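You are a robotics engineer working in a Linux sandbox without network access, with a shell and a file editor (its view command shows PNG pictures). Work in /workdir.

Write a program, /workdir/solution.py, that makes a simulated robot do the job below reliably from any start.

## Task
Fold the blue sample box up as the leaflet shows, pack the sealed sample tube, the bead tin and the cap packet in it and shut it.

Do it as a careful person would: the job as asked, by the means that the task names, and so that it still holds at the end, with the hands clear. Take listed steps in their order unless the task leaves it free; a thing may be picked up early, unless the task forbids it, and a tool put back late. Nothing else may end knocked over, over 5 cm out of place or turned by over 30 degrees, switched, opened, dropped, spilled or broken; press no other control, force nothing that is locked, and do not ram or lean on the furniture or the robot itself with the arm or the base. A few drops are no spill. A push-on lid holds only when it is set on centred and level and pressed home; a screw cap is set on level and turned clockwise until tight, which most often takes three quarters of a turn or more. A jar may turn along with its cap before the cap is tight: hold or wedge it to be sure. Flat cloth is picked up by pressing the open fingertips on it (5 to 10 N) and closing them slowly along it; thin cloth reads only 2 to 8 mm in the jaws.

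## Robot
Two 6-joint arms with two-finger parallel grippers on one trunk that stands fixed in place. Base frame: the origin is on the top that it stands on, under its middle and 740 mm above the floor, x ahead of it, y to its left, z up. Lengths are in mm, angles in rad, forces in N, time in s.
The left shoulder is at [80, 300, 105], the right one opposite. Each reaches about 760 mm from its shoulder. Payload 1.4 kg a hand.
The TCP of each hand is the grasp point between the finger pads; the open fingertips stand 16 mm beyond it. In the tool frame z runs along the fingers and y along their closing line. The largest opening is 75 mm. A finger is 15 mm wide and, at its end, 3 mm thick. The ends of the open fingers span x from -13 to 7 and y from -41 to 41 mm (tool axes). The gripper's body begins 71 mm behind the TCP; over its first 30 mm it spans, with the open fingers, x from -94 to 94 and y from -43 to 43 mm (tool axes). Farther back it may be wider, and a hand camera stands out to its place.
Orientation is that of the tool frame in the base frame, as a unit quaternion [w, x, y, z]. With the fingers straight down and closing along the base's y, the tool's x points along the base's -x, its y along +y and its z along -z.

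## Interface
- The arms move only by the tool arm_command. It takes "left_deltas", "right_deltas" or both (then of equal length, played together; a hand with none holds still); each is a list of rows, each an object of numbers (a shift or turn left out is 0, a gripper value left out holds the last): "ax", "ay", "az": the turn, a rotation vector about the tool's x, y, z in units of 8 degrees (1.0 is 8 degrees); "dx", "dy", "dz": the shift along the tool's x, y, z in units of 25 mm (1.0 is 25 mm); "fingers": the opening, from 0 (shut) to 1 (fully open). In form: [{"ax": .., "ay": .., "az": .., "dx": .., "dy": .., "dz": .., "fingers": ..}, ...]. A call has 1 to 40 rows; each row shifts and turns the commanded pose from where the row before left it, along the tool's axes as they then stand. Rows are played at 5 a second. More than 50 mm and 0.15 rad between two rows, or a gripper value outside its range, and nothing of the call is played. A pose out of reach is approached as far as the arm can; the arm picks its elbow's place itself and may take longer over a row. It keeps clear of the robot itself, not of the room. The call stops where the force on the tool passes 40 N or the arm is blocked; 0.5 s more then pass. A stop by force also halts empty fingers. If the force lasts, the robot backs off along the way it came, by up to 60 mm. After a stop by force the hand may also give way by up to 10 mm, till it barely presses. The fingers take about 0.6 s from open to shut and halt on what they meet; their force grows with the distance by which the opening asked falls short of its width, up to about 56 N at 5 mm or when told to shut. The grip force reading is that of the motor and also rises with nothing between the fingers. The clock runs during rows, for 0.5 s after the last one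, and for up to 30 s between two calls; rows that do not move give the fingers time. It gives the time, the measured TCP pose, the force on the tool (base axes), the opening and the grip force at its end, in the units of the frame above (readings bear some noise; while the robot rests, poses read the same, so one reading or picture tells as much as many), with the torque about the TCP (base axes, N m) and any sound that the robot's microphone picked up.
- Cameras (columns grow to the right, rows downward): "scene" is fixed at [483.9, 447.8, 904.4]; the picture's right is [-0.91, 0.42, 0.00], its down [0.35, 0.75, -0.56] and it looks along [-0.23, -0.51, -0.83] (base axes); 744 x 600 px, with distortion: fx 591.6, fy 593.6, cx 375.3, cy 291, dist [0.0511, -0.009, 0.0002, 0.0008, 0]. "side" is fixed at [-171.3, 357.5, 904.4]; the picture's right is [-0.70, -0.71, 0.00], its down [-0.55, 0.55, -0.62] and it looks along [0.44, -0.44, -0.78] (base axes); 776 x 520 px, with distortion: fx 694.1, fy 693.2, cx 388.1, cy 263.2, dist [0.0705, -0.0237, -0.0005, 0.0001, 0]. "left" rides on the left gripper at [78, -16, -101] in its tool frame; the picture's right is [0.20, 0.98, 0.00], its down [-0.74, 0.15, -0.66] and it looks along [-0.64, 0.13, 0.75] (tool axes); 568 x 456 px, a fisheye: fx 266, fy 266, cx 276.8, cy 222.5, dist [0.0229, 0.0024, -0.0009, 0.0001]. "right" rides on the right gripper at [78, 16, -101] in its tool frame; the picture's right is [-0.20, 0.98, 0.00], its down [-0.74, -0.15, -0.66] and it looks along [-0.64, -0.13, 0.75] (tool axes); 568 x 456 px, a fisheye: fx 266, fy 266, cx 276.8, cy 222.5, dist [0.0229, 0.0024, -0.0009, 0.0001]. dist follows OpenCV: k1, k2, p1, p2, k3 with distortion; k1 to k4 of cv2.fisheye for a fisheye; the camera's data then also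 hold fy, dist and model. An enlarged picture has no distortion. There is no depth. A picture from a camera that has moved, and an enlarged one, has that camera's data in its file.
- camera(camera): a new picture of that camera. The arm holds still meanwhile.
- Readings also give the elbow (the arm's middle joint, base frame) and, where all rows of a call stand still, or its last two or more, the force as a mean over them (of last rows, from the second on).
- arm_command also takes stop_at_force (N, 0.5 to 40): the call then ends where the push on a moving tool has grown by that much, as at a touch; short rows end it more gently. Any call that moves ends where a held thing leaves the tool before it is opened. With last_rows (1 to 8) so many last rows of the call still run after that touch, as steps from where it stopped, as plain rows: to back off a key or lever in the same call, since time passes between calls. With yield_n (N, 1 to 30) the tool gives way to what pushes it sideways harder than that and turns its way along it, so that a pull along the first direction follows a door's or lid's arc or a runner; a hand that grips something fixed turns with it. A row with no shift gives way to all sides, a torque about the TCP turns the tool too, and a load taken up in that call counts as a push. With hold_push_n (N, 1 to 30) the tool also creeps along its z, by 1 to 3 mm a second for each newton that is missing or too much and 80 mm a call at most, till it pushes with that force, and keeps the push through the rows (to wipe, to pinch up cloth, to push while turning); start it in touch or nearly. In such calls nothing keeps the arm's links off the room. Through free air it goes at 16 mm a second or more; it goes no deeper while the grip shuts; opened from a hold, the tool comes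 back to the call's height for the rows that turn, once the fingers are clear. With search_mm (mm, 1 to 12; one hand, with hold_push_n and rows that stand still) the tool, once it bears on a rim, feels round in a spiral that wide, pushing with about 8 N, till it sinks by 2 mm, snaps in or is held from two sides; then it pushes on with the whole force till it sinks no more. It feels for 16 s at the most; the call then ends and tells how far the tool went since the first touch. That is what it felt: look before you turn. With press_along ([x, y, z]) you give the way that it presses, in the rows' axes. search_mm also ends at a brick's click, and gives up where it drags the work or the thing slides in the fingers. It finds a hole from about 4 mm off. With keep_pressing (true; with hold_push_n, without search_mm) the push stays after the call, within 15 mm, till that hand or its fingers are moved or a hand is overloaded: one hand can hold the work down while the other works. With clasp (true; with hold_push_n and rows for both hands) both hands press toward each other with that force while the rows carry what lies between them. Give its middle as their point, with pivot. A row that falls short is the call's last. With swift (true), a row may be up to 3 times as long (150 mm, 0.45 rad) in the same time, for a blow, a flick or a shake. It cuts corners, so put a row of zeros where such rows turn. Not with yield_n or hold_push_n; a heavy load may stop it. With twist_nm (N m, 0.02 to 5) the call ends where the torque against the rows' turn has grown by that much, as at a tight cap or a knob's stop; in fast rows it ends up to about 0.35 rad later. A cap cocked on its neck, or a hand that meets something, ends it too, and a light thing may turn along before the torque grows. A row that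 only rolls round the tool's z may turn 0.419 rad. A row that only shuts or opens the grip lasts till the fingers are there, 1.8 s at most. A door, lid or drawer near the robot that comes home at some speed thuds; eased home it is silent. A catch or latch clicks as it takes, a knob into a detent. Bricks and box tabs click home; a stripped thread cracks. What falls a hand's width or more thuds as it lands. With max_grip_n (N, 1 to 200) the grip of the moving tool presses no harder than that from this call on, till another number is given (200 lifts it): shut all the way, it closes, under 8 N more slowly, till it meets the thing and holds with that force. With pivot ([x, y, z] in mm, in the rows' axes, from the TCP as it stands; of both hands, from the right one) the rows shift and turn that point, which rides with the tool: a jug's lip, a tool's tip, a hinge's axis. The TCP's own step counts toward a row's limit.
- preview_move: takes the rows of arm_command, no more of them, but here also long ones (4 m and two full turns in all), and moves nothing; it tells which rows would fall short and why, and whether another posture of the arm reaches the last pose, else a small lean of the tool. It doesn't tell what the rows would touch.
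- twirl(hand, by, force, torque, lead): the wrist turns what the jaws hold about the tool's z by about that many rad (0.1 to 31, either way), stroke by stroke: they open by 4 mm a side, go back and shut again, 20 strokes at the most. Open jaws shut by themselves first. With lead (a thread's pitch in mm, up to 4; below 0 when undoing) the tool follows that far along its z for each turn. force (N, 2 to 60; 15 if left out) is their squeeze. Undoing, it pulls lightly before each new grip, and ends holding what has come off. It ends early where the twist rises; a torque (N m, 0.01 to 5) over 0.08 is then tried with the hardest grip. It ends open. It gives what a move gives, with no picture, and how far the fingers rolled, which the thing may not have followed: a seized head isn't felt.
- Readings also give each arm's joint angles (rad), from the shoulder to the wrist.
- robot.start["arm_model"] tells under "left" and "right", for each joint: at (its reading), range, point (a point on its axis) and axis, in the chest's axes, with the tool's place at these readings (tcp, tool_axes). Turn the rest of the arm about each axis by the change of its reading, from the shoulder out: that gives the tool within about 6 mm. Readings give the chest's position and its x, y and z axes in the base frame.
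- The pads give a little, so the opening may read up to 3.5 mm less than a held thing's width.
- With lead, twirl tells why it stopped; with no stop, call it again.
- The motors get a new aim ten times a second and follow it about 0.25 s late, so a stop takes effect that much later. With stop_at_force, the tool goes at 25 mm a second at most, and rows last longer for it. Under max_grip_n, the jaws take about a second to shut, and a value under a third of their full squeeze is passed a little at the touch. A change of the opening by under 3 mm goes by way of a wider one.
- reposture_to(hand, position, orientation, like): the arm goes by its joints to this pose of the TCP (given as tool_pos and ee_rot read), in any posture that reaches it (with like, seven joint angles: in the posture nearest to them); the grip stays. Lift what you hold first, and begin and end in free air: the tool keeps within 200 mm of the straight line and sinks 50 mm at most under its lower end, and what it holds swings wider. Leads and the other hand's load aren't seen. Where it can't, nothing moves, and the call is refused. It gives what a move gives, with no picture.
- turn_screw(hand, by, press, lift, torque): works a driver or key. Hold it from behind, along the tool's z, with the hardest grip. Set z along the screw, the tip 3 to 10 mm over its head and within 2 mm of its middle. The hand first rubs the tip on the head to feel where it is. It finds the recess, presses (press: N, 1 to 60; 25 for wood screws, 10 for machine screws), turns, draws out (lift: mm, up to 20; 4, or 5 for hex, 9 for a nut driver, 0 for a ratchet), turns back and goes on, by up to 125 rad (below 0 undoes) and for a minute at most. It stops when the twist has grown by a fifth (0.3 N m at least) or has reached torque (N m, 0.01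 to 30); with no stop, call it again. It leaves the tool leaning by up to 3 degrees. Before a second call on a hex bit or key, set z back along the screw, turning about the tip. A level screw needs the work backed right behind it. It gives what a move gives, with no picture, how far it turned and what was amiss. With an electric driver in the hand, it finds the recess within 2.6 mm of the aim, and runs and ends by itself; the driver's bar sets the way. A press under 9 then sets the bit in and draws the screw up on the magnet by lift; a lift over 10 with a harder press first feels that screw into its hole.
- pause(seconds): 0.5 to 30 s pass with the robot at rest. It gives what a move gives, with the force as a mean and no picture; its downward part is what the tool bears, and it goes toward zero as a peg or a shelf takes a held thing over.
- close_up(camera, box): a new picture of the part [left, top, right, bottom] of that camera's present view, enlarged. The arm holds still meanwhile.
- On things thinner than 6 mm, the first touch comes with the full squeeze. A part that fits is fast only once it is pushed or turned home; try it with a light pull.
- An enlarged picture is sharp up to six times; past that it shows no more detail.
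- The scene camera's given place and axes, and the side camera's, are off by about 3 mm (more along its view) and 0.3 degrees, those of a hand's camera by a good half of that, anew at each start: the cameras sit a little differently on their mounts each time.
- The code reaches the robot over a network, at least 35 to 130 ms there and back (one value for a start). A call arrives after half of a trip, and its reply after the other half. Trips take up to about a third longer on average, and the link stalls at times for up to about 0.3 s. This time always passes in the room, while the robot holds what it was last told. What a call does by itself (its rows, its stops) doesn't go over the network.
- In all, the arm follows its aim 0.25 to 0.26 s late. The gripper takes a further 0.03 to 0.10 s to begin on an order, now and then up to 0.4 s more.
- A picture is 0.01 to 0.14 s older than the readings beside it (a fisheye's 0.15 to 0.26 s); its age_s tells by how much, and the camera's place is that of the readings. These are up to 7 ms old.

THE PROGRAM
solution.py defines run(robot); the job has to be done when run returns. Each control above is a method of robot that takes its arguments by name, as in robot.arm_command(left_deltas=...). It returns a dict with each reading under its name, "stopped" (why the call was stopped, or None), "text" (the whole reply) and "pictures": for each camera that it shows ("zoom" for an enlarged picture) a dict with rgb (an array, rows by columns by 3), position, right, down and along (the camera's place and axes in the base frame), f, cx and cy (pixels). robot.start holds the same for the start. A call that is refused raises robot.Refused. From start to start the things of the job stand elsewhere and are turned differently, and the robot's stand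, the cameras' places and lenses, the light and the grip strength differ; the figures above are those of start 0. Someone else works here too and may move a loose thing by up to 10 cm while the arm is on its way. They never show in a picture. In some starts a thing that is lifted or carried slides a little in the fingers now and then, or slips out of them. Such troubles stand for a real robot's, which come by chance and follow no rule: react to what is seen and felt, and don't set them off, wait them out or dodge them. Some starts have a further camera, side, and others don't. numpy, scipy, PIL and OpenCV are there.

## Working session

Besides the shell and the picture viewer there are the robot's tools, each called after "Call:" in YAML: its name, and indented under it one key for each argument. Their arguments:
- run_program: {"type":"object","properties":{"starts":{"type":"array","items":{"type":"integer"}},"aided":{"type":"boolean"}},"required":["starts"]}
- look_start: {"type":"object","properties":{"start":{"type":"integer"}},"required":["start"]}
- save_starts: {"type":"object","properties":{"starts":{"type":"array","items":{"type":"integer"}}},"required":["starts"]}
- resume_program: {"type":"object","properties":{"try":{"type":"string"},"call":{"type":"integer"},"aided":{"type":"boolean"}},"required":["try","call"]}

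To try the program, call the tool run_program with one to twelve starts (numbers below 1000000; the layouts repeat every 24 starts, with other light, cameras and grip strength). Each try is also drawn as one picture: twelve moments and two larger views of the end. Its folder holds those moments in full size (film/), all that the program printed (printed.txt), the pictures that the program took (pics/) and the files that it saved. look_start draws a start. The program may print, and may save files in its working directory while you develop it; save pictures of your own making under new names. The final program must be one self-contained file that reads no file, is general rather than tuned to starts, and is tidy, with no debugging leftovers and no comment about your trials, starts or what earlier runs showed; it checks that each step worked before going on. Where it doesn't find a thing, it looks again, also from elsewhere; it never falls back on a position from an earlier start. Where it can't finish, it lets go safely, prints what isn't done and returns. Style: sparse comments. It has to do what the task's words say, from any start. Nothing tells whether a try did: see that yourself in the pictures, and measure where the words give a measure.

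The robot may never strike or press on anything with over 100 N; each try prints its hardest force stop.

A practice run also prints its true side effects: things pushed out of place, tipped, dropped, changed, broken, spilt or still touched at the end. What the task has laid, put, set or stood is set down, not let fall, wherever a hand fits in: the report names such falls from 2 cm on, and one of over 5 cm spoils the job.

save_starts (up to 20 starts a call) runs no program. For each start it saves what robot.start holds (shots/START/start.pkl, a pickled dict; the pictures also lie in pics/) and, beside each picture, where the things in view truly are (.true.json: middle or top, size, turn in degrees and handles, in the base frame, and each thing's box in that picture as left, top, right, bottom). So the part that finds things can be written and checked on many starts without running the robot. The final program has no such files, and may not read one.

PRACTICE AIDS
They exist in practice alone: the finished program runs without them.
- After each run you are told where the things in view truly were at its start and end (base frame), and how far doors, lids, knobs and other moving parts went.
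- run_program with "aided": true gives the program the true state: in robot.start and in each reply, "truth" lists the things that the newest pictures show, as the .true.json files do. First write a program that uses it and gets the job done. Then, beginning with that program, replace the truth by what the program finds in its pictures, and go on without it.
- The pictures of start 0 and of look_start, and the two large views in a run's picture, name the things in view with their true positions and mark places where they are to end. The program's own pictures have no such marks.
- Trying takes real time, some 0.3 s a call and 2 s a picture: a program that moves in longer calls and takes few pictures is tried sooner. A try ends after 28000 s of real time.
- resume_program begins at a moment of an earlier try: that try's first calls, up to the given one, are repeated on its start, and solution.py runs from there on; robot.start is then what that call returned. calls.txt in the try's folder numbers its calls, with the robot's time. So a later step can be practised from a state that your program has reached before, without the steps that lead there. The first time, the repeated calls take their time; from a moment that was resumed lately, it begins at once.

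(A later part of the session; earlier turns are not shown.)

```bash
cd /workdir && wc -l src/*.py dev.py exp/*.py && cat build.sh o.sh b.sh && cat src/a_kin.py src/b_box.py
```

```text
  189 src/a_kin.py
  148 src/b_box.py
  254 src/c_belief.py
  149 src/d_rig.py
   45 src/e_site.py
  170 src/f_strokes.py
  379 src/g_fold.py
  111 dev.py
   16 exp/e1.py
   22 exp/e10.py
   15 exp/e2.py
   22 exp/e3.py
   24 exp/e4.py
   23 exp/e5.py
   33 exp/e6.py
   17 exp/e7.py
   31 exp/e8.py
   37 exp/e9.py
   10 exp/f1.py
   20 exp/p1.py
   10 exp/r1.py
    7 exp/r2.py
   14 exp/r3.py
    7 exp/r4.py
 1753 total
#!/bin/bash
# usage: build.sh exp/file.py   (development build)
cd /workdir; cat src/[a-y]_*.py dev.py $1 > solution.py; python3 -m py_compile solution.py
#!/bin/bash
# prints the newest try's log: o.sh [lines] [width] [run]
cd /workdir; d=${3:-$(ls -d runs/* | tail -1)}; echo $d; grep -v "calibrate:\|^   seen.*\]  [0-9.]*s$\|F\[ *-\?[012] -\?[012] -\?[012]\] o[0-9.]* g0 *$" $d/out.txt | tail -${1:-60} | cut -c1-${2:-200}; grep -A12 Traceback $d/printed.txt | tail -5; date +%T
#!/bin/bash
# brief log of the tries of one run: b.sh 037 [width]
cd /workdir; for d in runs/$1_*; do echo "## $d"; grep -E "^=====|station|scan|SAVED|stopped|reach|carry:.*box|drag:.*box|NOTE" $d/out.txt | sed -E 's/ score / s/; s/ \|[lr] \[.* g[0-9]+ / /' | cut -c1-${2:-150} | awk '/^   scan/{gsub(/[(),\x27]/,""); printf "%s:%s(%s)%s ", $2, $(NF-3), $NF, $(NF-2); n=1; next} /^=====/{next} {if(n)print ""; n=0; print}'; echo; grep -A30 Traceback $d/printed.txt | tail -1; done; date +%T
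"""Folds the blue sample box, packs the tube, the tin and the packet, and shuts it."""
import re
from contextlib import suppress
from typing import NamedTuple

import cv2
import numpy as np
from scipy.ndimage import map_coordinates
from scipy.spatial import ConvexHull
from scipy.spatial.transform import Rotation

X, Y, Z = np.eye(3)
DOWN = np.diag([-1.0, 1.0, -1.0])


class Trouble(Exception):
    """A step that could not be done."""


def vec(*v):
    return np.array(v, float)


def unit(v):
    return v / np.linalg.norm(v, axis=-1, keepdims=True)


def exp(w):
    return cv2.Rodrigues(np.asarray(w, float))[0]


def log(R):
    return Rotation.from_matrix(R).as_rotvec()


def turn(axis, degrees):
    return exp(axis * np.radians(degrees))


def from_quat(q):
    return Rotation.from_quat([q[1], q[2], q[3], q[0]]).as_matrix()


def wrap(degrees):
    return (degrees + 180) % 360 - 180


def sind(a):
    return np.sin(np.radians(a))


def cosd(a):
    return np.cos(np.radians(a))


# ---------------------------------------------------------------- the arms

SIGN = {"left": 1, "right": -1}
FOOT = {hand: vec(60, 300 * s, 105) for hand, s in SIGN.items()}
KEEP_OUT = [(vec(73, 0, -109), 93), (vec(-31, 0, -75), 131), (vec(-28, 0, -251), 91)]
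UPPER, FORE, BEND, WRIST = 264.0, 252.23, 0.2402, 74.0
WRIST_TO_TIP = vec(44.0, 0, 182.3)
TIP = 16.0
JOINT_LOW = vec(-2.583, -1.536, 0.035, -1.536, -1.536, -2.059)
JOINT_HIGH = vec(2.583, 2.059, 3.054, 1.536, 1.536, 2.059)
SAG = vec(0, 0.08, 0.05, 0.65, 0.5, 0)
GIVE = (1 / vec(220, 240, 240, 19, 16, 9) + np.radians(SAG)) / 1000
FULL = 75.0


class Pose(NamedTuple):
    """Place and axes of the fingertips, their opening, and the force and moment that they exert."""
    p: np.ndarray
    R: np.ndarray
    opening: float
    load: np.ndarray = np.zeros(6)

    def shifted(self, by):
        return self._replace(p=self.p + by)

    def opened(self, opening):
        return self._replace(opening=opening)

    def placed(self, R, t):
        return Pose(R @ self.p + t, R @ self.R, self.opening, np.r_[R @ self.load[:3], R @ self.load[3:]])

    def pushing(self, force, at=None):
        return self._replace(load=np.r_[force, np.cross((self.p if at is None else at) - self.p, force)])


def chain(hand, q):
    """Joint points, joint axes, and the place and axes of the fingertips."""
    yaw = exp(Z * q[0])
    pitch = q[1:4].sum()
    points = [FOOT[hand], FOOT[hand] + 20 * yaw[:, 0]]
    for length, a in ((UPPER, q[1]), (FORE, q[1] + q[2] - BEND), (WRIST, pitch)):
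        points.append(points[-1] + length * (yaw @ vec(np.sin(a), 0, np.cos(a))))
    wrist = yaw @ exp(Y * pitch)
    R = wrist @ exp(X * q[4]) @ exp(Z * q[5])
    axes = [Z, yaw[:, 1], yaw[:, 1], yaw[:, 1], wrist[:, 0], R[:, 2]]
    return np.array(points + points[-1:]), np.array(axes), points[-1] + R @ WRIST_TO_TIP, R


def joints_for(hand, p, R):
    """Joint angles for fingertip poses, and how far they are inside their limits."""
    w = p - R @ WRIST_TO_TIP - FOOT[hand]
    yaw = np.arctan2(w[..., 1], w[..., 0])
    c, s = np.cos(yaw)[..., None], np.sin(yaw)[..., None]
    ahead, across = c * R[..., 0, :] + s * R[..., 1, :], c * R[..., 1, :] - s * R[..., 0, :]
    pitch = np.arctan2(ahead[..., 2], R[..., 2, 2]) % (2 * np.pi)
    x, z = np.hypot(w[..., 0], w[..., 1]) - 20 - WRIST * np.sin(pitch), w[..., 2] - WRIST * np.cos(pitch)
    stretch = (x * x + z * z - UPPER ** 2 - FORE ** 2) / (2 * UPPER * FORE)
    elbow = np.arccos(np.clip(stretch, -1, 1))
    lift = np.arctan2(x, z) - np.arctan2(FORE * np.sin(elbow), UPPER + FORE * np.cos(elbow))
    q = np.stack([yaw, lift, elbow + BEND, pitch - lift - elbow - BEND,
                  -np.arcsin(np.clip(across[..., 2], -1, 1)), np.arctan2(across[..., 0], across[..., 1])], -1)
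    return q, np.minimum(np.minimum(q - JOINT_LOW, JOINT_HIGH - q).min(-1), 2 * (1 - stretch))


def ease(hand, p, R):
    """How comfortably fingertip poses are reached: inside the joints' limits, clear of the arm's foot and the mast."""
    q, margin = joints_for(hand, p, R)
    margin = np.minimum(margin, 1.35 + SIGN[hand] * q[..., 0])
    for middle, radius in KEEP_OUT:
        at = p + R @ middle
        x, y, z = np.moveaxis(at - FOOT[hand], -1, 0)
        nearest = np.minimum(np.sqrt(x * x + y * y + np.maximum(z, 0) ** 2) - 20, np.hypot(at[..., 0], at[..., 1]) - 25)
        margin = np.minimum(margin, (nearest - radius) / 200)
    return margin


def leaning(hand, pose):
    """The pose to command so that the soft joints exert the pose's load."""
    if not pose.load.any():
        return pose
    q = joints_for(hand, pose.p, pose.R)[0]
    points, axes, tip, _ = chain(hand, q)
    torque = (axes * (np.cross(tip - points, pose.load[:3]) + pose.load[3:])).sum(1)
    return Pose(*chain(hand, q + torque * GIVE)[2:], pose.opening)


def weight_torques(hand, q):
    points, axes, _, R = chain(hand, q)
    masses = ((1.47, points[1:3].mean(0), 2), (0.98, points[2:4].mean(0), 3),
              (0.87, points[4], 5), (0.6, points[4] + R @ vec(10, 0, 70), 6))
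    torque = np.zeros(6)
    for kg, at, count in masses:
        d, a = at - points[:count], axes[:count]
        torque[:count] += 0.00981 * kg * (d[:, 0] * a[:, 1] - d[:, 1] * a[:, 0])
    return torque


class Solid:
    """A convex body, given by its corners."""

    def __init__(self, corners):
        hull = ConvexHull(corners)
        self.corners = np.asarray(corners, float)[hull.vertices]
        self.planes = np.unique(hull.equations.round(5), axis=0)

    def hides(self, eye, points, margin=0.0):
        a = self.planes[:, :3] @ eye + self.planes[:, 3] - margin
        b = points @ self.planes[:, :3].T + self.planes[:, 3] - margin
        t = a / np.where(np.abs(a - b) < 1e-9, 1e-9, a - b)
        enter = np.where((a > 0) & (b <= 0), t, 0).max(1)
        leave = np.where((a <= 0) & (b > 0), t, 1).min(1)
        return (enter < leave) & ~((a > 0) & (b > 0)).any(1)

    def distance(self, points):
        return (points @ self.planes[:, :3].T + self.planes[:, 3]).max(1)


def block(x, y, z):
    return Solid([(a, b, c) for a in x for b in y for c in z])


def finger_slab(side, *levels):
    return Solid([(x, side * y, z) for z, back, thick in levels for x in (back, 6) for y in (0, thick)])


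FINGER = {s: [finger_slab(s, (0, -5, 2), (-26, -30, 7.5)), finger_slab(s, (-26, -30, 7.5), (-50, -55, 19)),
              finger_slab(s, (-50, -55, 19), (-66, -94, 27), (-80, -94, 27))] for s in (1, -1)}
PALM = [block((-94, 6), (-47, 47), (-103, -80)), block((-94, -14), (-30, 30), (-210, -103))]
LENS = {h: block((62, 94), (-16 * s - 16, -16 * s + 16), (-133, -101)) for h, s in SIGN.items()}


def gripper_parts(hand, p, R, opening):
    parts = [(solid, p + R[:, 1] * s * opening / 2, R) for s in (1, -1) for solid in FINGER[s]]
    return parts + [(solid, p, R) for solid in PALM + [LENS[hand]]]


# ---------------------------------------------------------------- the box
# Box frame: origin under the middle of the floor panel, y toward the lid. Panels are drawn flat.

CARD = 3.1


def mirrored(half):
    return half + [(-x, y) for x, y in half[::-1]]


def panel_table():
    table = {
        "floor": (None, None, None, mirrored([(81.5, 69), (81.5, -69)])),
        "front": ("floor", (0, -69), -X, mirrored([(81.5, -69), (82.3, -75), (82.3, -112.2)])),
        "rim": ("front", (0, -112.2), -X, mirrored([(78, -112.2), (78, -118.9)])),
        "inner": ("rim", (0, -118.9), -X, mirrored([(78, -118.9), (75, -159), (62, -159), (60, -162),
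                                                     (29.5, -162), (27.5, -159)])),
        "back": ("floor", (0, 69), X, mirrored([(81, 112), (81, 69)])),
        "lid": ("back", (0, 112), X, mirrored([(77, 240), (77, 112)])),
        "flap": ("lid", (0, 240), X, mirrored([(60, 272.5), (71, 240)])),
    }
    for s, tag in ((1, "+"), (-1, "-")):
        for name, parent, pivot, axis, outline in (
                ("side", "floor", (81.5, 0), -Y * s, [(81.5, 65.7), (123.8, 65.7), (123.8, -65.7), (81.5, -65.7)]),
                ("fore", "side" + tag, (0, -65.7), -X,
                 [(84, -65.7), (122, -65.7), (122, -101), (112, -121), (84, -121)]),
                ("hind", "side" + tag, (0, 65.7), X, [(84, 115.2), (112, 115.2), (122, 96), (122, 65.7), (84, 65.7)]),
                ("wing", "lid", (77, 0), -Y * s, [(77, 231.5), (111.3, 218), (111.3, 155), (103, 139.5),
                                                  (95, 127.5), (88, 120.5), (83, 118), (77, 117)])):
            table[name + tag] = (parent, (s * pivot[0], pivot[1]), axis, [(s * x, y) for x, y in outline[::s]])
    return table


PANELS = panel_table()
NAMES = list(PANELS)
HINGES = NAMES[1:]
SLABS = {n: Solid([(x, y, z) for x, y in PANELS[n][3] for z in (0, CARD)]) for n in NAMES}
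SLOTS = [[(x - 18, -64.7), (x + 18, -64.7), (x + 18, -60), (x - 18, -60)] for x in (-44.5, 44.5)]


def carried_by(name):
    return [] if name == "floor" else carried_by(PANELS[name][0]) + [name]


CARRIES = np.array([[h in carried_by(n) for h in HINGES] for n in NAMES])


def cut_edges(step=3.5):
    """Points along the card's cut edges: panel number, flat place and outward direction."""
    found = []
    outlines = [(n, PANELS[n][3], 1) for n in NAMES] + [("floor", slot[::-1], -1) for slot in SLOTS]
    for name, outline, way in outlines:
        for a, b in zip(outline, outline[1:] + outline[:1]):
            a, b = vec(*a, CARD / 2), vec(*b, CARD / 2)
            length = np.linalg.norm(b - a)
            if length < 7:
                continue
            out = way * np.cross(Z, (b - a) / length)
            for t in np.linspace(2.5, length - 2.5, max(2, int(length / step))):
                p = a + (b - a) * t / length
                if all(SLABS[n].distance((p + 0.8 * out)[None])[0] > 0 for n in NAMES if n != name):
                    found.append((NAMES.index(name), p, out))
    return tuple(np.array(column) for column in zip(*found))


EDGE_PANEL, EDGE_POINT, EDGE_OUT = cut_edges()


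def panel_frames(place, angles):
    """For each panel the rotation and shift that take its flat drawing to the room."""
    frames = {"floor": (turn(Z, place[2]), vec(place[0], place[1], 0))}
    for name, angle in zip(HINGES, angles):
        parent, pivot, axis, _ = PANELS[name]
        R, t = frames[parent]
        pivot, F = vec(*pivot, CARD / 2), turn(axis, angle)
        frames[name] = R @ F, t + R @ (pivot - F @ pivot)
    return frames


# ---------------------------------------------------------------- cameras

def project(pic, eye, axes, points):
    x, y, z = np.moveaxis((points - eye) @ axes, -1, 0)
    if pic.get("model") == "fisheye":
        r = np.hypot(x, y) + 1e-9
        t = np.arctan2(r, z)
        d = t * (1 + sum(k * t ** (2 * i + 2) for i, k in enumerate(pic["dist"]))) / r
        u, v = d * x, d * y
    else:
        z = np.maximum(z, 1.0)
        u, v = x / z, y / z
        if pic.get("model") == "radial":
            k1, k2, p1, p2, k3 = pic["dist"]
            r2 = np.minimum(u * u + v * v, 1.5)
            g = 1 + k1 * r2 + k2 * r2 ** 2 + k3 * r2 ** 3
            u, v = u * g + 2 * p1 * u * v + p2 * (r2 + 2 * u * u), v * g + p1 * (r2 + 2 * v * v) + 2 * p2 * u * v
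    return np.stack([pic["f"] * u + pic["cx"], pic.get("fy", pic["f"]) * v + pic["cy"]], -1)


def given_pose(pic):
    U, _, V = np.linalg.svd(np.stack([pic["right"], pic["down"], pic["along"]], 1))
    return np.asarray(pic["position"], float), U @ V


def blueness(rgb):
    im = rgb.astype(np.float32)
    return im[..., 2] - im[..., 0]


def sample(image, uv, outside=np.nan):
    return map_coordinates(image, [uv[..., 1], uv[..., 0]], order=1, cval=outside)


def table_grid(x, y, z, step):
    gx, gy = np.meshgrid(np.arange(*x, step), np.arange(*y, step))
    return np.stack([gx, gy, np.full(gx.shape, float(z))], -1)


def seen_from_above(pic, eye, axes, grid):
    uv = project(pic, eye, axes, grid).astype(np.float32)
    return cv2.remap(pic["rgb"], uv[..., 0], uv[..., 1], cv2.INTER_LINEAR)


def card_and_wood(rgb):
    r, g, b = np.moveaxis(rgb.astype(np.float32), -1, 0)
    tint = (b - r) / (b + r + 20)
    return (tint > 0.14) & (b > 1.08 * g), (tint < -0.08) & (r > g)


def find_blank(views):
    """Best place of the flat blank in pictures given as (picture, eye, axes); and its match from 0 to 1."""
    step, half = 4.0, 72
    grid = table_grid((-330, 700), (-680, 680), CARD, step)
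    votes = np.zeros((2,) + grid.shape[:2], bool)
    for view in views:
        votes |= np.array(card_and_wood(seen_from_above(*view, grid)))
    field = (votes[0] * 1.0 - (votes[1] & ~votes[0]) * 1.5).astype(np.float32)
    best = (-np.inf,)
    for yaw in range(-180, 180, 3):
        shape = np.zeros((2 * half + 1, 2 * half + 1), np.uint8)
        for name in NAMES:
            outline = np.array(PANELS[name][3]) @ turn(Z, yaw)[:2, :2].T / step + half
            cv2.fillPoly(shape, [np.round(outline * 16).astype(np.int32)], 1, shift=4)
        _, score, _, at = cv2.minMaxLoc(cv2.matchTemplate(field, shape.astype(np.float32), cv2.TM_CCORR))
        best = max(best, (score / shape.sum(), *grid[at[1] + half, at[0] + half, :2], yaw))
    return vec(*best[1:]), best[0]
```

```bash
cd /workdir && cat src/c_belief.py src/d_rig.py
```

```text
# ---------------------------------------------------------------- what the robot believes

MOUNT_AT = {"left": vec(77.69, -16.12, -100.89 - TIP), "right": vec(77.61, 16.09, -100.18 - TIP)}
MOUNT_AXES = {h: given_pose({"position": 0, "right": vec(0.2027 * s, 0.9793, 0), "down": vec(-0.7384, 0.1527 * s, -0.6568),
                             "along": vec(-0.6432, 0.1332 * s, 0.754)})[1] for h, s in SIGN.items()}
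PLAY = 0.13


class Belief:
    """One Kalman filter over the errors of arms and cameras, the box's place and its fold angles.

    Angles are in degrees. The measurements are the card's cut edges in any picture.
    """

    def __init__(self):
        self.at, spread = {}, []
        blocks = [("place", [30, 30, 6]), ("folds", [0.05] * len(HINGES))]
        for h in SIGN:
            blocks += [((h, "zero"), [1.5, 1.2, 1.2, 3, 3, 4]), ((h, "play"), [PLAY] * 6), ((h, "foot"), [7, 7, 5]),
                       ((h, "mount"), [2, 2, 2, 0.25, 0.25, 0.25]), ((h, "sag"), [1e-3, 0.06, 0.1, 0.3, 0.3, 1e-3])]
        blocks += [(c, [5, 5, 5, 0.4, 0.4, 0.4]) for c in ("scene", "side")]
        for key, values in blocks:
            self.at[key] = slice(len(spread), len(spread) + len(values))
            spread += values
        self.x, self.P = np.zeros(len(spread)), np.diag(np.square(spread))
        self.grippers = {}

    def __getitem__(self, key):
        if key in HINGES:
            return self.x[self.at["folds"].start + HINGES.index(key)]
        return self.x[self.at[key]]

    def indices(self, key):
        if key in HINGES:
            return np.array([self.at["folds"].start + HINGES.index(key)])
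        return np.arange(len(self.x))[self.at[key]]

    def assume(self, key, value, spread):
        i = self.indices(key)
        self.x[i], self.P[i], self.P[:, i] = value, 0, 0
        self.P[i, i] = np.square(spread)

    def loosen(self, key, spread):
        i = self.indices(key)
        self.P[i, i] += np.square(spread)

    def spread(self, key):
        i = self.indices(key)
        return np.sqrt(self.P[i, i])

    def joint_error(self, hand, q):
        sag = (SAG + self[hand, "sag"]) * weight_torques(hand, q)
        return np.radians(self[hand, "zero"] + self[hand, "play"] + sag)

    def true_chain(self, hand, p, R):
        q = joints_for(hand, p, R)[0]
        points, axes, p, R = chain(hand, q + self.joint_error(hand, q))
        return points + self[hand, "foot"], axes, p + self[hand, "foot"], R

    def reading_for(self, hand, p, R):
        q = joints_for(hand, p - self[hand, "foot"], R)[0]
        q = q - self.joint_error(hand, q - self.joint_error(hand, q))
        return chain(hand, q)[2:]

    def frames(self):
        return panel_frames(self["place"], self["folds"])

    def camera(self, pic):
        """The camera's true place and axes, and how each error moves it: (state index, point, turn, shift)."""
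        name, none = pic["camera"], np.zeros(3)
        eye, axes = given_pose(pic)
        if name not in SIGN:
            e, i = self[name], self.indices(name)
            eye = eye + e[:3]
            motions = [(i[k], eye, none, d) for k, d in enumerate(np.eye(3))]
            motions += [(i[3 + k], eye, np.radians(d), none) for k, d in enumerate(np.eye(3))]
            return eye, exp(np.radians(e[3:])) @ axes, motions
        R = axes @ MOUNT_AXES[name].T
        p, R, motions = self.arm(name, eye - R @ MOUNT_AT[name], R)
        e, i = self[name, "mount"], self.indices((name, "mount"))
        eye = p + R @ (MOUNT_AT[name] + e[:3])
        motions += [(i[k], eye, none, R[:, k]) for k in range(3)]
        motions += [(i[3 + k], eye, np.radians(R[:, k]), none) for k in range(3)]
        return eye, R @ exp(np.radians(e[3:])) @ MOUNT_AXES[name], motions

    def arm(self, hand, p, R):
        """The true pose for a reading, and how each error moves it."""
        torque = weight_torques(hand, joints_for(hand, p, R)[0])
        points, axes, p, R = self.true_chain(hand, p, R)
        motions = [(j, p, np.zeros(3), d) for j, d in zip(self.indices((hand, "foot")), np.eye(3))]
        for key, gain in (("zero", np.ones(6)), ("play", np.ones(6)), ("sag", torque)):
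            motions += [(j, points[k], np.radians(axes[k]) * gain[k], np.zeros(3))
                        for k, j in enumerate(self.indices((hand, key)))]
        return p, R, motions

    def view(self, pic):
        return (pic, *self.camera(pic)[:2])

    def robot_hides(self, pic, eye, points):
        hidden = np.zeros(len(points), bool)
        rays = points - eye
        for hand, (p, R, opening, _) in pic["grippers"].items():
            joints, _, p, R = self.true_chain(hand, p, R)
            own = hand == pic["camera"]
            for solid, at, axes in gripper_parts(hand, p, R, opening)[:-1 if own else None]:
                hidden |= solid.hides((eye - at) @ axes, (points - at) @ axes, 2.5 if own else 4)
            beads = np.linspace([joints[0] - 80 * Z, *joints[1:4]], joints[1:5], 7).reshape(-1, 3) - eye
            t = np.clip(rays @ beads.T / (rays * rays).sum(1)[:, None], 0, 1)
            hidden |= (np.linalg.norm(t[..., None] * rays[:, None] - beads, axis=2) < 42).any(1)
        return hidden

    def edges(self, frames, eye, chosen):
        """Where the chosen edge points lie on the face that the camera sees, with outward and lengthwise directions."""
        R = np.array([frames[n][0] for n in NAMES])[EDGE_PANEL[chosen]]
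        t = np.array([frames[n][1] for n in NAMES])[EDGE_PANEL[chosen]]
        middle = np.einsum("nij,nj->ni", R, EDGE_POINT[chosen]) + t
        out = np.einsum("nij,nj->ni", R, EDGE_OUT[chosen])
        facing = (unit(eye - middle) * R[:, :, 2]).sum(1)
        points = middle + R[:, :, 2] * (np.sign(facing) * CARD / 2)[:, None]
        return points, out, np.cross(R[:, :, 2], out), np.abs(facing)

    def visible_edges(self, pic, frames, eye, axes, chosen):
        points, out, along, facing = self.edges(frames, eye, chosen)
        uv = project(pic, eye, axes, points)
        height, width = pic["rgb"].shape[:2]
        good = (facing > 0.17) & (uv > 4).all(1) & (uv < [width - 5, height - 5]).all(1)
        if pic.get("model") == "fisheye":
            good &= np.linalg.norm(uv - [pic["cx"], pic["cy"]], axis=1) < 1.09 * pic["f"]
        probes = points - 1.2 * out
        probes += unit(eye - probes) * 1.0
        for name in NAMES:
            R, t = frames[name]
            good[good] = ~SLABS[name].hides((eye - t) @ R, (probes[good] - t) @ R)
        chosen, points, out, along, uv = chosen[good], points[good], out[good], along[good], uv[good]
        beyond = points + 3 * out
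        beyond += 300 * unit(beyond - eye)
        on_card = np.zeros(len(chosen), bool)
        for k, name in enumerate(NAMES):
            R, t = frames[name]
            on_card |= SLABS[name].hides((eye - t) @ R, (beyond - t) @ R) & (EDGE_PANEL[chosen] != k)
        on_card &= points[:, 2] > 5
        tangent = unit(project(pic, eye, axes, points + along) - uv)
        normal = np.stack([-tangent[:, 1], tangent[:, 0]], 1)
        normal *= np.sign(((project(pic, eye, axes, points + out) - uv) * normal).sum(1))[:, None]
        return chosen, points, uv, normal, on_card

    def jacobian(self, pic, frames, eye, axes, motions, points, uv, normal, panels):
        g = np.stack([((project(pic, eye, axes, points + 0.1 * d) - uv) * normal).sum(1) * 10 for d in np.eye(3)], 1)
        moment = np.cross(points, g)
        J = np.zeros((len(points), len(self.x)))
        for i, at, w, v in motions:
            J[:, i] = -(moment @ w + g @ (v - np.cross(w, at)))
        i = self.indices("place")
        J[:, i[:2]] = g[:, :2]
        J[:, i[2]] = np.radians(moment[:, 2] - g @ np.cross(Z, frames["floor"][1]))
        for k, (name, i) in enumerate(zip(HINGES, self.indices("folds"))):
            R, t = frames[name]
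            w, at = np.radians(R @ PANELS[name][2]), R @ vec(*PANELS[name][1], CARD / 2) + t
            J[:, i] = (moment @ w - g @ np.cross(w, at)) * CARRIES[panels, k]
        return J

    @staticmethod
    def prepare(pic):
        if "blue" not in pic:
            blue = cv2.GaussianBlur(blueness(pic["rgb"]), (0, 0), 0.8)
            card = card_and_wood(pic["rgb"])[0]
            pic["blue"] = blue / max(25.0, float(np.median(blue[card])) if card.sum() > 200 else 70.0)
        return pic["blue"]

    def strongest_edges(self, pic, uv, normal, on_card, reach):
        """How far off the nearest clear edge lies; before other card a shaded panel may be the darker one."""
        offsets = np.arange(-reach - 1.5, reach + 1.6, 0.5)
        profile = np.nan_to_num(sample(self.prepare(pic), uv[:, None] + normal[:, None] * offsets[None, :, None]), nan=-9)
        inside, outside = profile[:, :-4], profile[:, 4:]
        drop = np.maximum(inside - outside, 0.7 * on_card[:, None] * (outside - inside)) * (inside > 0.15) * (outside > -9)
        offsets, rows = offsets[2:-2], np.arange(len(uv))
        k = (np.minimum(drop, 0.5 + 0.1 * drop) * (1 - 0.3 * np.abs(offsets) / reach)).argmax(1)
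        for _ in range(3):
            k = k.clip(1, len(offsets) - 2)
            k = k + np.stack([drop[rows, k - 1], drop[rows, k], drop[rows, k + 1]]).argmax(0) - 1
        k = k.clip(1, len(offsets) - 2)
        a, b, c = drop[rows, k - 1], drop[rows, k], drop[rows, k + 1]
        return offsets[k] + 0.5 * np.clip(0.5 * (a - c) / np.minimum(a - 2 * b + c, -1e-6), -1, 1), b > 0.18

    def fit(self, pics, mean):
        """Moves the state onto the edges. Returns the information gained, and per picture the points seen and matched."""
        prior = np.linalg.inv(self.P + 1e-9 * np.eye(len(self.x)))
        cap, everything = np.inf, np.arange(len(EDGE_PANEL))
        free = [everything[~self.robot_hides(pic, eye, self.edges(self.frames(), eye, everything)[0])]
                for pic, eye, _ in map(self.view, pics)]
        for stage in range(12):
            frames, found, widest = self.frames(), [], 0
            for pic, candidates in zip(pics, free):
                eye, axes, motions = self.camera(pic)
                chosen, points, uv, normal, on_card = self.visible_edges(pic, frames, eye, axes, candidates)
                if len(chosen) < 8:
                    found.append((chosen, np.zeros((0, len(self.x))), np.zeros(0), np.zeros(0, bool), 1))
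                    continue
                J = self.jacobian(pic, frames, eye, axes, motions, points, uv, normal, EDGE_PANEL[chosen])
                doubt = np.percentile(np.sqrt(((J @ self.P) * J).sum(1)), 90)
                reach = np.clip(min(2 * doubt, 40) * 0.62 ** stage, 2.5, cap)
                widest = max(widest, reach)
                found.append((chosen, J, *self.strongest_edges(pic, uv, normal, on_card, reach), max(0.5, reach / 6)))
            step, start = np.zeros(len(self.x)), self.x - mean
            for inner in range(5):
                gain, pull = np.zeros_like(prior), np.zeros(len(self.x))
                for _, J, miss, good, scale in found:
                    scale = scale * (3 if inner == 0 else 1)
                    w = good / (1 + ((miss - J @ step) / scale) ** 2) / (2.5 * scale) ** 2
                    gain += J.T @ (J * w[:, None])
                    pull += J.T @ (miss * w)
                step = np.linalg.solve(prior + gain, pull - prior @ start)
            self.x = self.x + step
            if widest <= 2.5 and max(np.abs(J @ step).max(initial=0) for _, J, *_ in found) < 0.6:
                break
        tally = [(chosen[:len(miss)], good & (np.abs(miss - J @ step) < 1.2)) for chosen, J, miss, good, _ in found]
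        return np.linalg.inv(prior + gain), tally

    def update(self, pics, tries=1):
        """Learns from the pictures. Returns for each panel how many edge points were in view and how many matched."""
        mean, best = self.x.copy(), None
        root = np.linalg.cholesky(self.P + 1e-9 * np.eye(len(mean)))
        random = np.random.default_rng(0)
        for attempt in range(tries):
            self.x = mean + (root @ random.normal(size=len(mean)) if attempt else 0)
            P, tally = self.fit(pics, mean)
            chosen, matched = (np.concatenate(column) for column in zip(*tally))
            counts = np.array([np.bincount(EDGE_PANEL[c], minlength=len(NAMES)) for c in (chosen, chosen[matched])])
            if best is None or counts[1].sum() > best[0][1].sum():
                best = counts, self.x, P
            if counts[1].sum() > 0.7 * counts[0].sum() > 40:
                break
        counts, x, P = best
        trusted = counts[1].sum() > max(25, 0.35 * counts[0].sum())
        self.x, self.P = (x, (P + P.T) / 2) if trusted else (mean, self.P)
        return {n: counts[:, k] * [1, trusted] for k, n in enumerate(NAMES)}

    def scan(self, pics, hinge, angles):
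        """The angle, out of those given, at which the hinge makes the card's edges fit the pictures best."""
        column = HINGES.index(hinge)
        carried = np.flatnonzero(CARRIES[EDGE_PANEL, column])
        folds, scores = self["folds"].copy(), np.zeros(len(angles))
        for pic, eye, axes in map(self.view, pics):
            for k, angle in enumerate(angles):
                folds[column] = angle
                frames = panel_frames(self["place"], folds)
                free = carried[~self.robot_hides(pic, eye, self.edges(frames, eye, carried)[0])]
                chosen, _, *found = self.visible_edges(pic, frames, eye, axes, free)
                if len(chosen):
                    miss, good = self.strongest_edges(pic, *found, 3.5)
                    scores[k] += (good * (1 - (miss / 4.5) ** 2) - 0.3).sum()
        return angles[scores.argmax()], scores.max()


# ---------------------------------------------------------------- moving and looking

def tool(pointing, camera_side):
    z = unit(vec(*pointing))
    y = unit(np.cross(z, camera_side))
    return np.stack([np.cross(y, z), y, z], 1)


def between(a, b, t):
    return Pose(a.p + (b.p - a.p) * t, a.R @ exp(log(a.R.T @ b.R) * t), a.opening + (b.opening - a.opening) * t,
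                a.load + (b.load - a.load) * t)


class Rig:
    """Moves the fingertips through true poses and keeps the belief up to date."""

    def __init__(self, robot):
        self.robot, self.belief, self.reply = robot, Belief(), robot.start
        self.cameras = {n: robot.start["pictures"][n] for n in ("scene", "side") if n in robot.start["pictures"]}
        self.told = {h: self.read(h) for h in SIGN}
        self.moved, self.adrift, self.heard = set(), set(), ""
        self.barred = {h: [] for h in SIGN}

    def read(self, hand):
        R = from_quat(self.reply[hand + "_ee_rot"])
        return Pose(vec(*self.reply[hand + "_tool_pos"]) + TIP * R[:, 2], R, self.reply[hand + "_opening"])

    def truly(self, hand, pose):
        return Pose(*self.belief.true_chain(hand, pose.p, pose.R)[2:], pose.opening, pose.load)

    def actual(self, hand):
        return self.truly(hand, self.read(hand))

    def aim(self, hand):
        return self.truly(hand, self.told[hand])

    def force(self, hand):
        return vec(*self.reply[hand + "_force"])

    def ease(self, hand, p, R):
        """As ease, but also shuns the poses where this arm has fallen short."""
        margin = ease(hand, p, R)
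        for pose in self.barred[hand]:
            apart = np.linalg.norm(p - pose.p, axis=-1) / 200 + np.linalg.norm(R - pose.R, axis=(-2, -1)) / 4
            margin = np.minimum(margin, apart - 0.12)
        return margin

    def path(self, hand, goals, speed=220.0, start=None):
        """One pose for each row, from the present aim through the goals."""
        poses, last = [], start or self.aim(hand)
        for goal in goals:
            swing = np.linalg.norm(log(last.R.T @ goal.R))
            count = max(1, int(np.ceil(max(np.linalg.norm(goal.p - last.p) * 5 / speed,
                                           swing / min(0.125, speed / 500),
                                           np.abs(goal.load - last.load)[:3].max() / 8) - 1e-6)))
            poses += [between(last, goal, (k + 1) / count) for k in range(count)]
            last = goal
        return poses

    def row(self, hand, pose):
        told = Pose(*self.belief.reading_for(hand, pose.p, pose.R), pose.opening, pose.load)
        old, new = leaning(hand, self.told[hand]), leaning(hand, told)
        self.told[hand] = told
        shift = old.R.T @ (new.p - TIP * new.R[:, 2] - old.p + TIP * old.R[:, 2]) / 25
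        values = [*shift, *np.degrees(log(old.R.T @ new.R)) / 8, np.clip(pose.opening / FULL, 0, 1)]
        return dict(zip(("dx", "dy", "dz", "ax", "ay", "az", "fingers"), map(float, values)))

    def play(self, paths, carrying=False, **options):
        """Plays lists of poses, one for each hand. Card that slips out of the fingers ends it only if it is carried."""
        count = max(map(len, paths.values()))
        for first in range(0, count, 40):
            rows = {hand + "_deltas": [self.row(hand, poses[min(k, len(poses) - 1)])
                                       for k in range(first, min(count, first + 40))] for hand, poses in paths.items()}
            self.reply = self.robot.arm_command(**rows, **options)
            self.moved |= set(paths)
            stop, text = self.reply["stopped"], self.reply["text"]
            self.heard += "".join(re.findall("heard: .*", text))
            if stop or "out of reach" in text:
                holding = {hand: self.aim(hand) for hand in SIGN if hand not in paths and self.told[hand].load.any()}
                self.adrift |= set(SIGN if stop else paths)
                for hand in self.adrift:
                    self.told[hand] = self.read(hand).opened(self.told[hand].opening)
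                    if hand + " hand out of reach" in text:
                        self.barred[hand].append(self.actual(hand))
                slip = re.search(r"row (\d+).*left the tool", stop or "")
                if carrying or not slip:
                    raise Trouble(stop or "a pose was out of reach")
                for hand, pose in holding.items():
                    self.go(hand, pose)
                done = first + int(slip[1])
                return self.play({hand: self.path(hand, poses[done:] or poses[-1:]) for hand, poses in paths.items()}, **options)
        for hand, poses in paths.items():
            # a stop leaves the arm's own aim unknown till the hand hangs free again
            astray = hand in self.adrift or np.linalg.norm(self.read(hand).p - self.told[hand].p) > 7
            if astray and poses[-1].p[2] > 55 and not poses[-1].load.any():
                self.told[hand] = self.read(hand).opened(self.told[hand].opening)
                self.adrift.discard(hand)

    def go(self, hand, *goals, speed=220.0, **options):
        return self.play({hand: self.path(hand, goals, speed)}, **options)

    def crossing(self, hand, goal, height):
        """Poses that go up to the height, over and down to the goal, the wrist turning as its joints allow."""
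        ends = [pose.shifted(max(0, height - pose.p[2]) * Z)._replace(load=np.zeros(6)) for pose in (self.aim(hand), goal)]
        first, last = (np.clip(joints_for(hand, e.p, e.R)[0], JOINT_LOW + 0.06, JOINT_HIGH - 0.06) for e in ends)
        poses = []
        for t in np.linspace(0, 1, 2 + int(np.abs(last - first).max() / 0.11)):
            p, R = chain(hand, first + (last - first) * t)[2:]
            line = between(*ends, t)
            poses.append(Pose(vec(p[0], p[1], max(p[2], line.p[2])), R, line.opening))
        return poses + [goal]

    def travel(self, goals, height=80.0):
        return self.play({hand: self.path(hand, self.crossing(hand, goal, height)) for hand, goal in goals.items()})

    def on_box(self, *poses):
        return [pose.placed(*self.belief.frames()["floor"]) for pose in poses]

    def wait(self, seconds):
        self.reply = self.robot.pause(seconds=float(np.clip(seconds, 0.5, 30)))

    def picture(self, camera, box=None):
        if box is None:
            pic = self.robot.camera(camera=camera)["pictures"][camera]
        else:
            pic = self.robot.close_up(camera=camera, box=[int(v) for v in box])["pictures"]["zoom"]
        for hand in self.moved:
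            self.belief.assume((hand, "play"), 0, PLAY)
        self.moved = set()
        return dict(pic, camera=camera, grippers={h: self.read(h) for h in SIGN})

    def close_up(self, camera, points):
        whole = dict(self.cameras[camera], camera=camera)
        uv = project(*self.belief.view(whole), np.asarray(points))
        height, width = whole["rgb"].shape[:2]
        low, high = np.maximum(uv.min(0) - 8, 0), np.minimum(uv.max(0) + 8, [width, height])
        return self.picture(camera, [*low, *high] if (high - low).min() > 20 else None)

    def box_corners(self, names=NAMES):
        frames = self.belief.frames()
        return np.vstack([SLABS[n].corners @ frames[n][0].T + frames[n][1] for n in names])

    def pictures(self, *cameras):
        corners = self.box_corners()
        corners = np.vstack([corners - 10, corners + 10, corners + 45 * Z])
        return [self.picture(c) if c in SIGN else self.close_up(c, corners)
                for c in cameras if c in SIGN or c in self.cameras]
```

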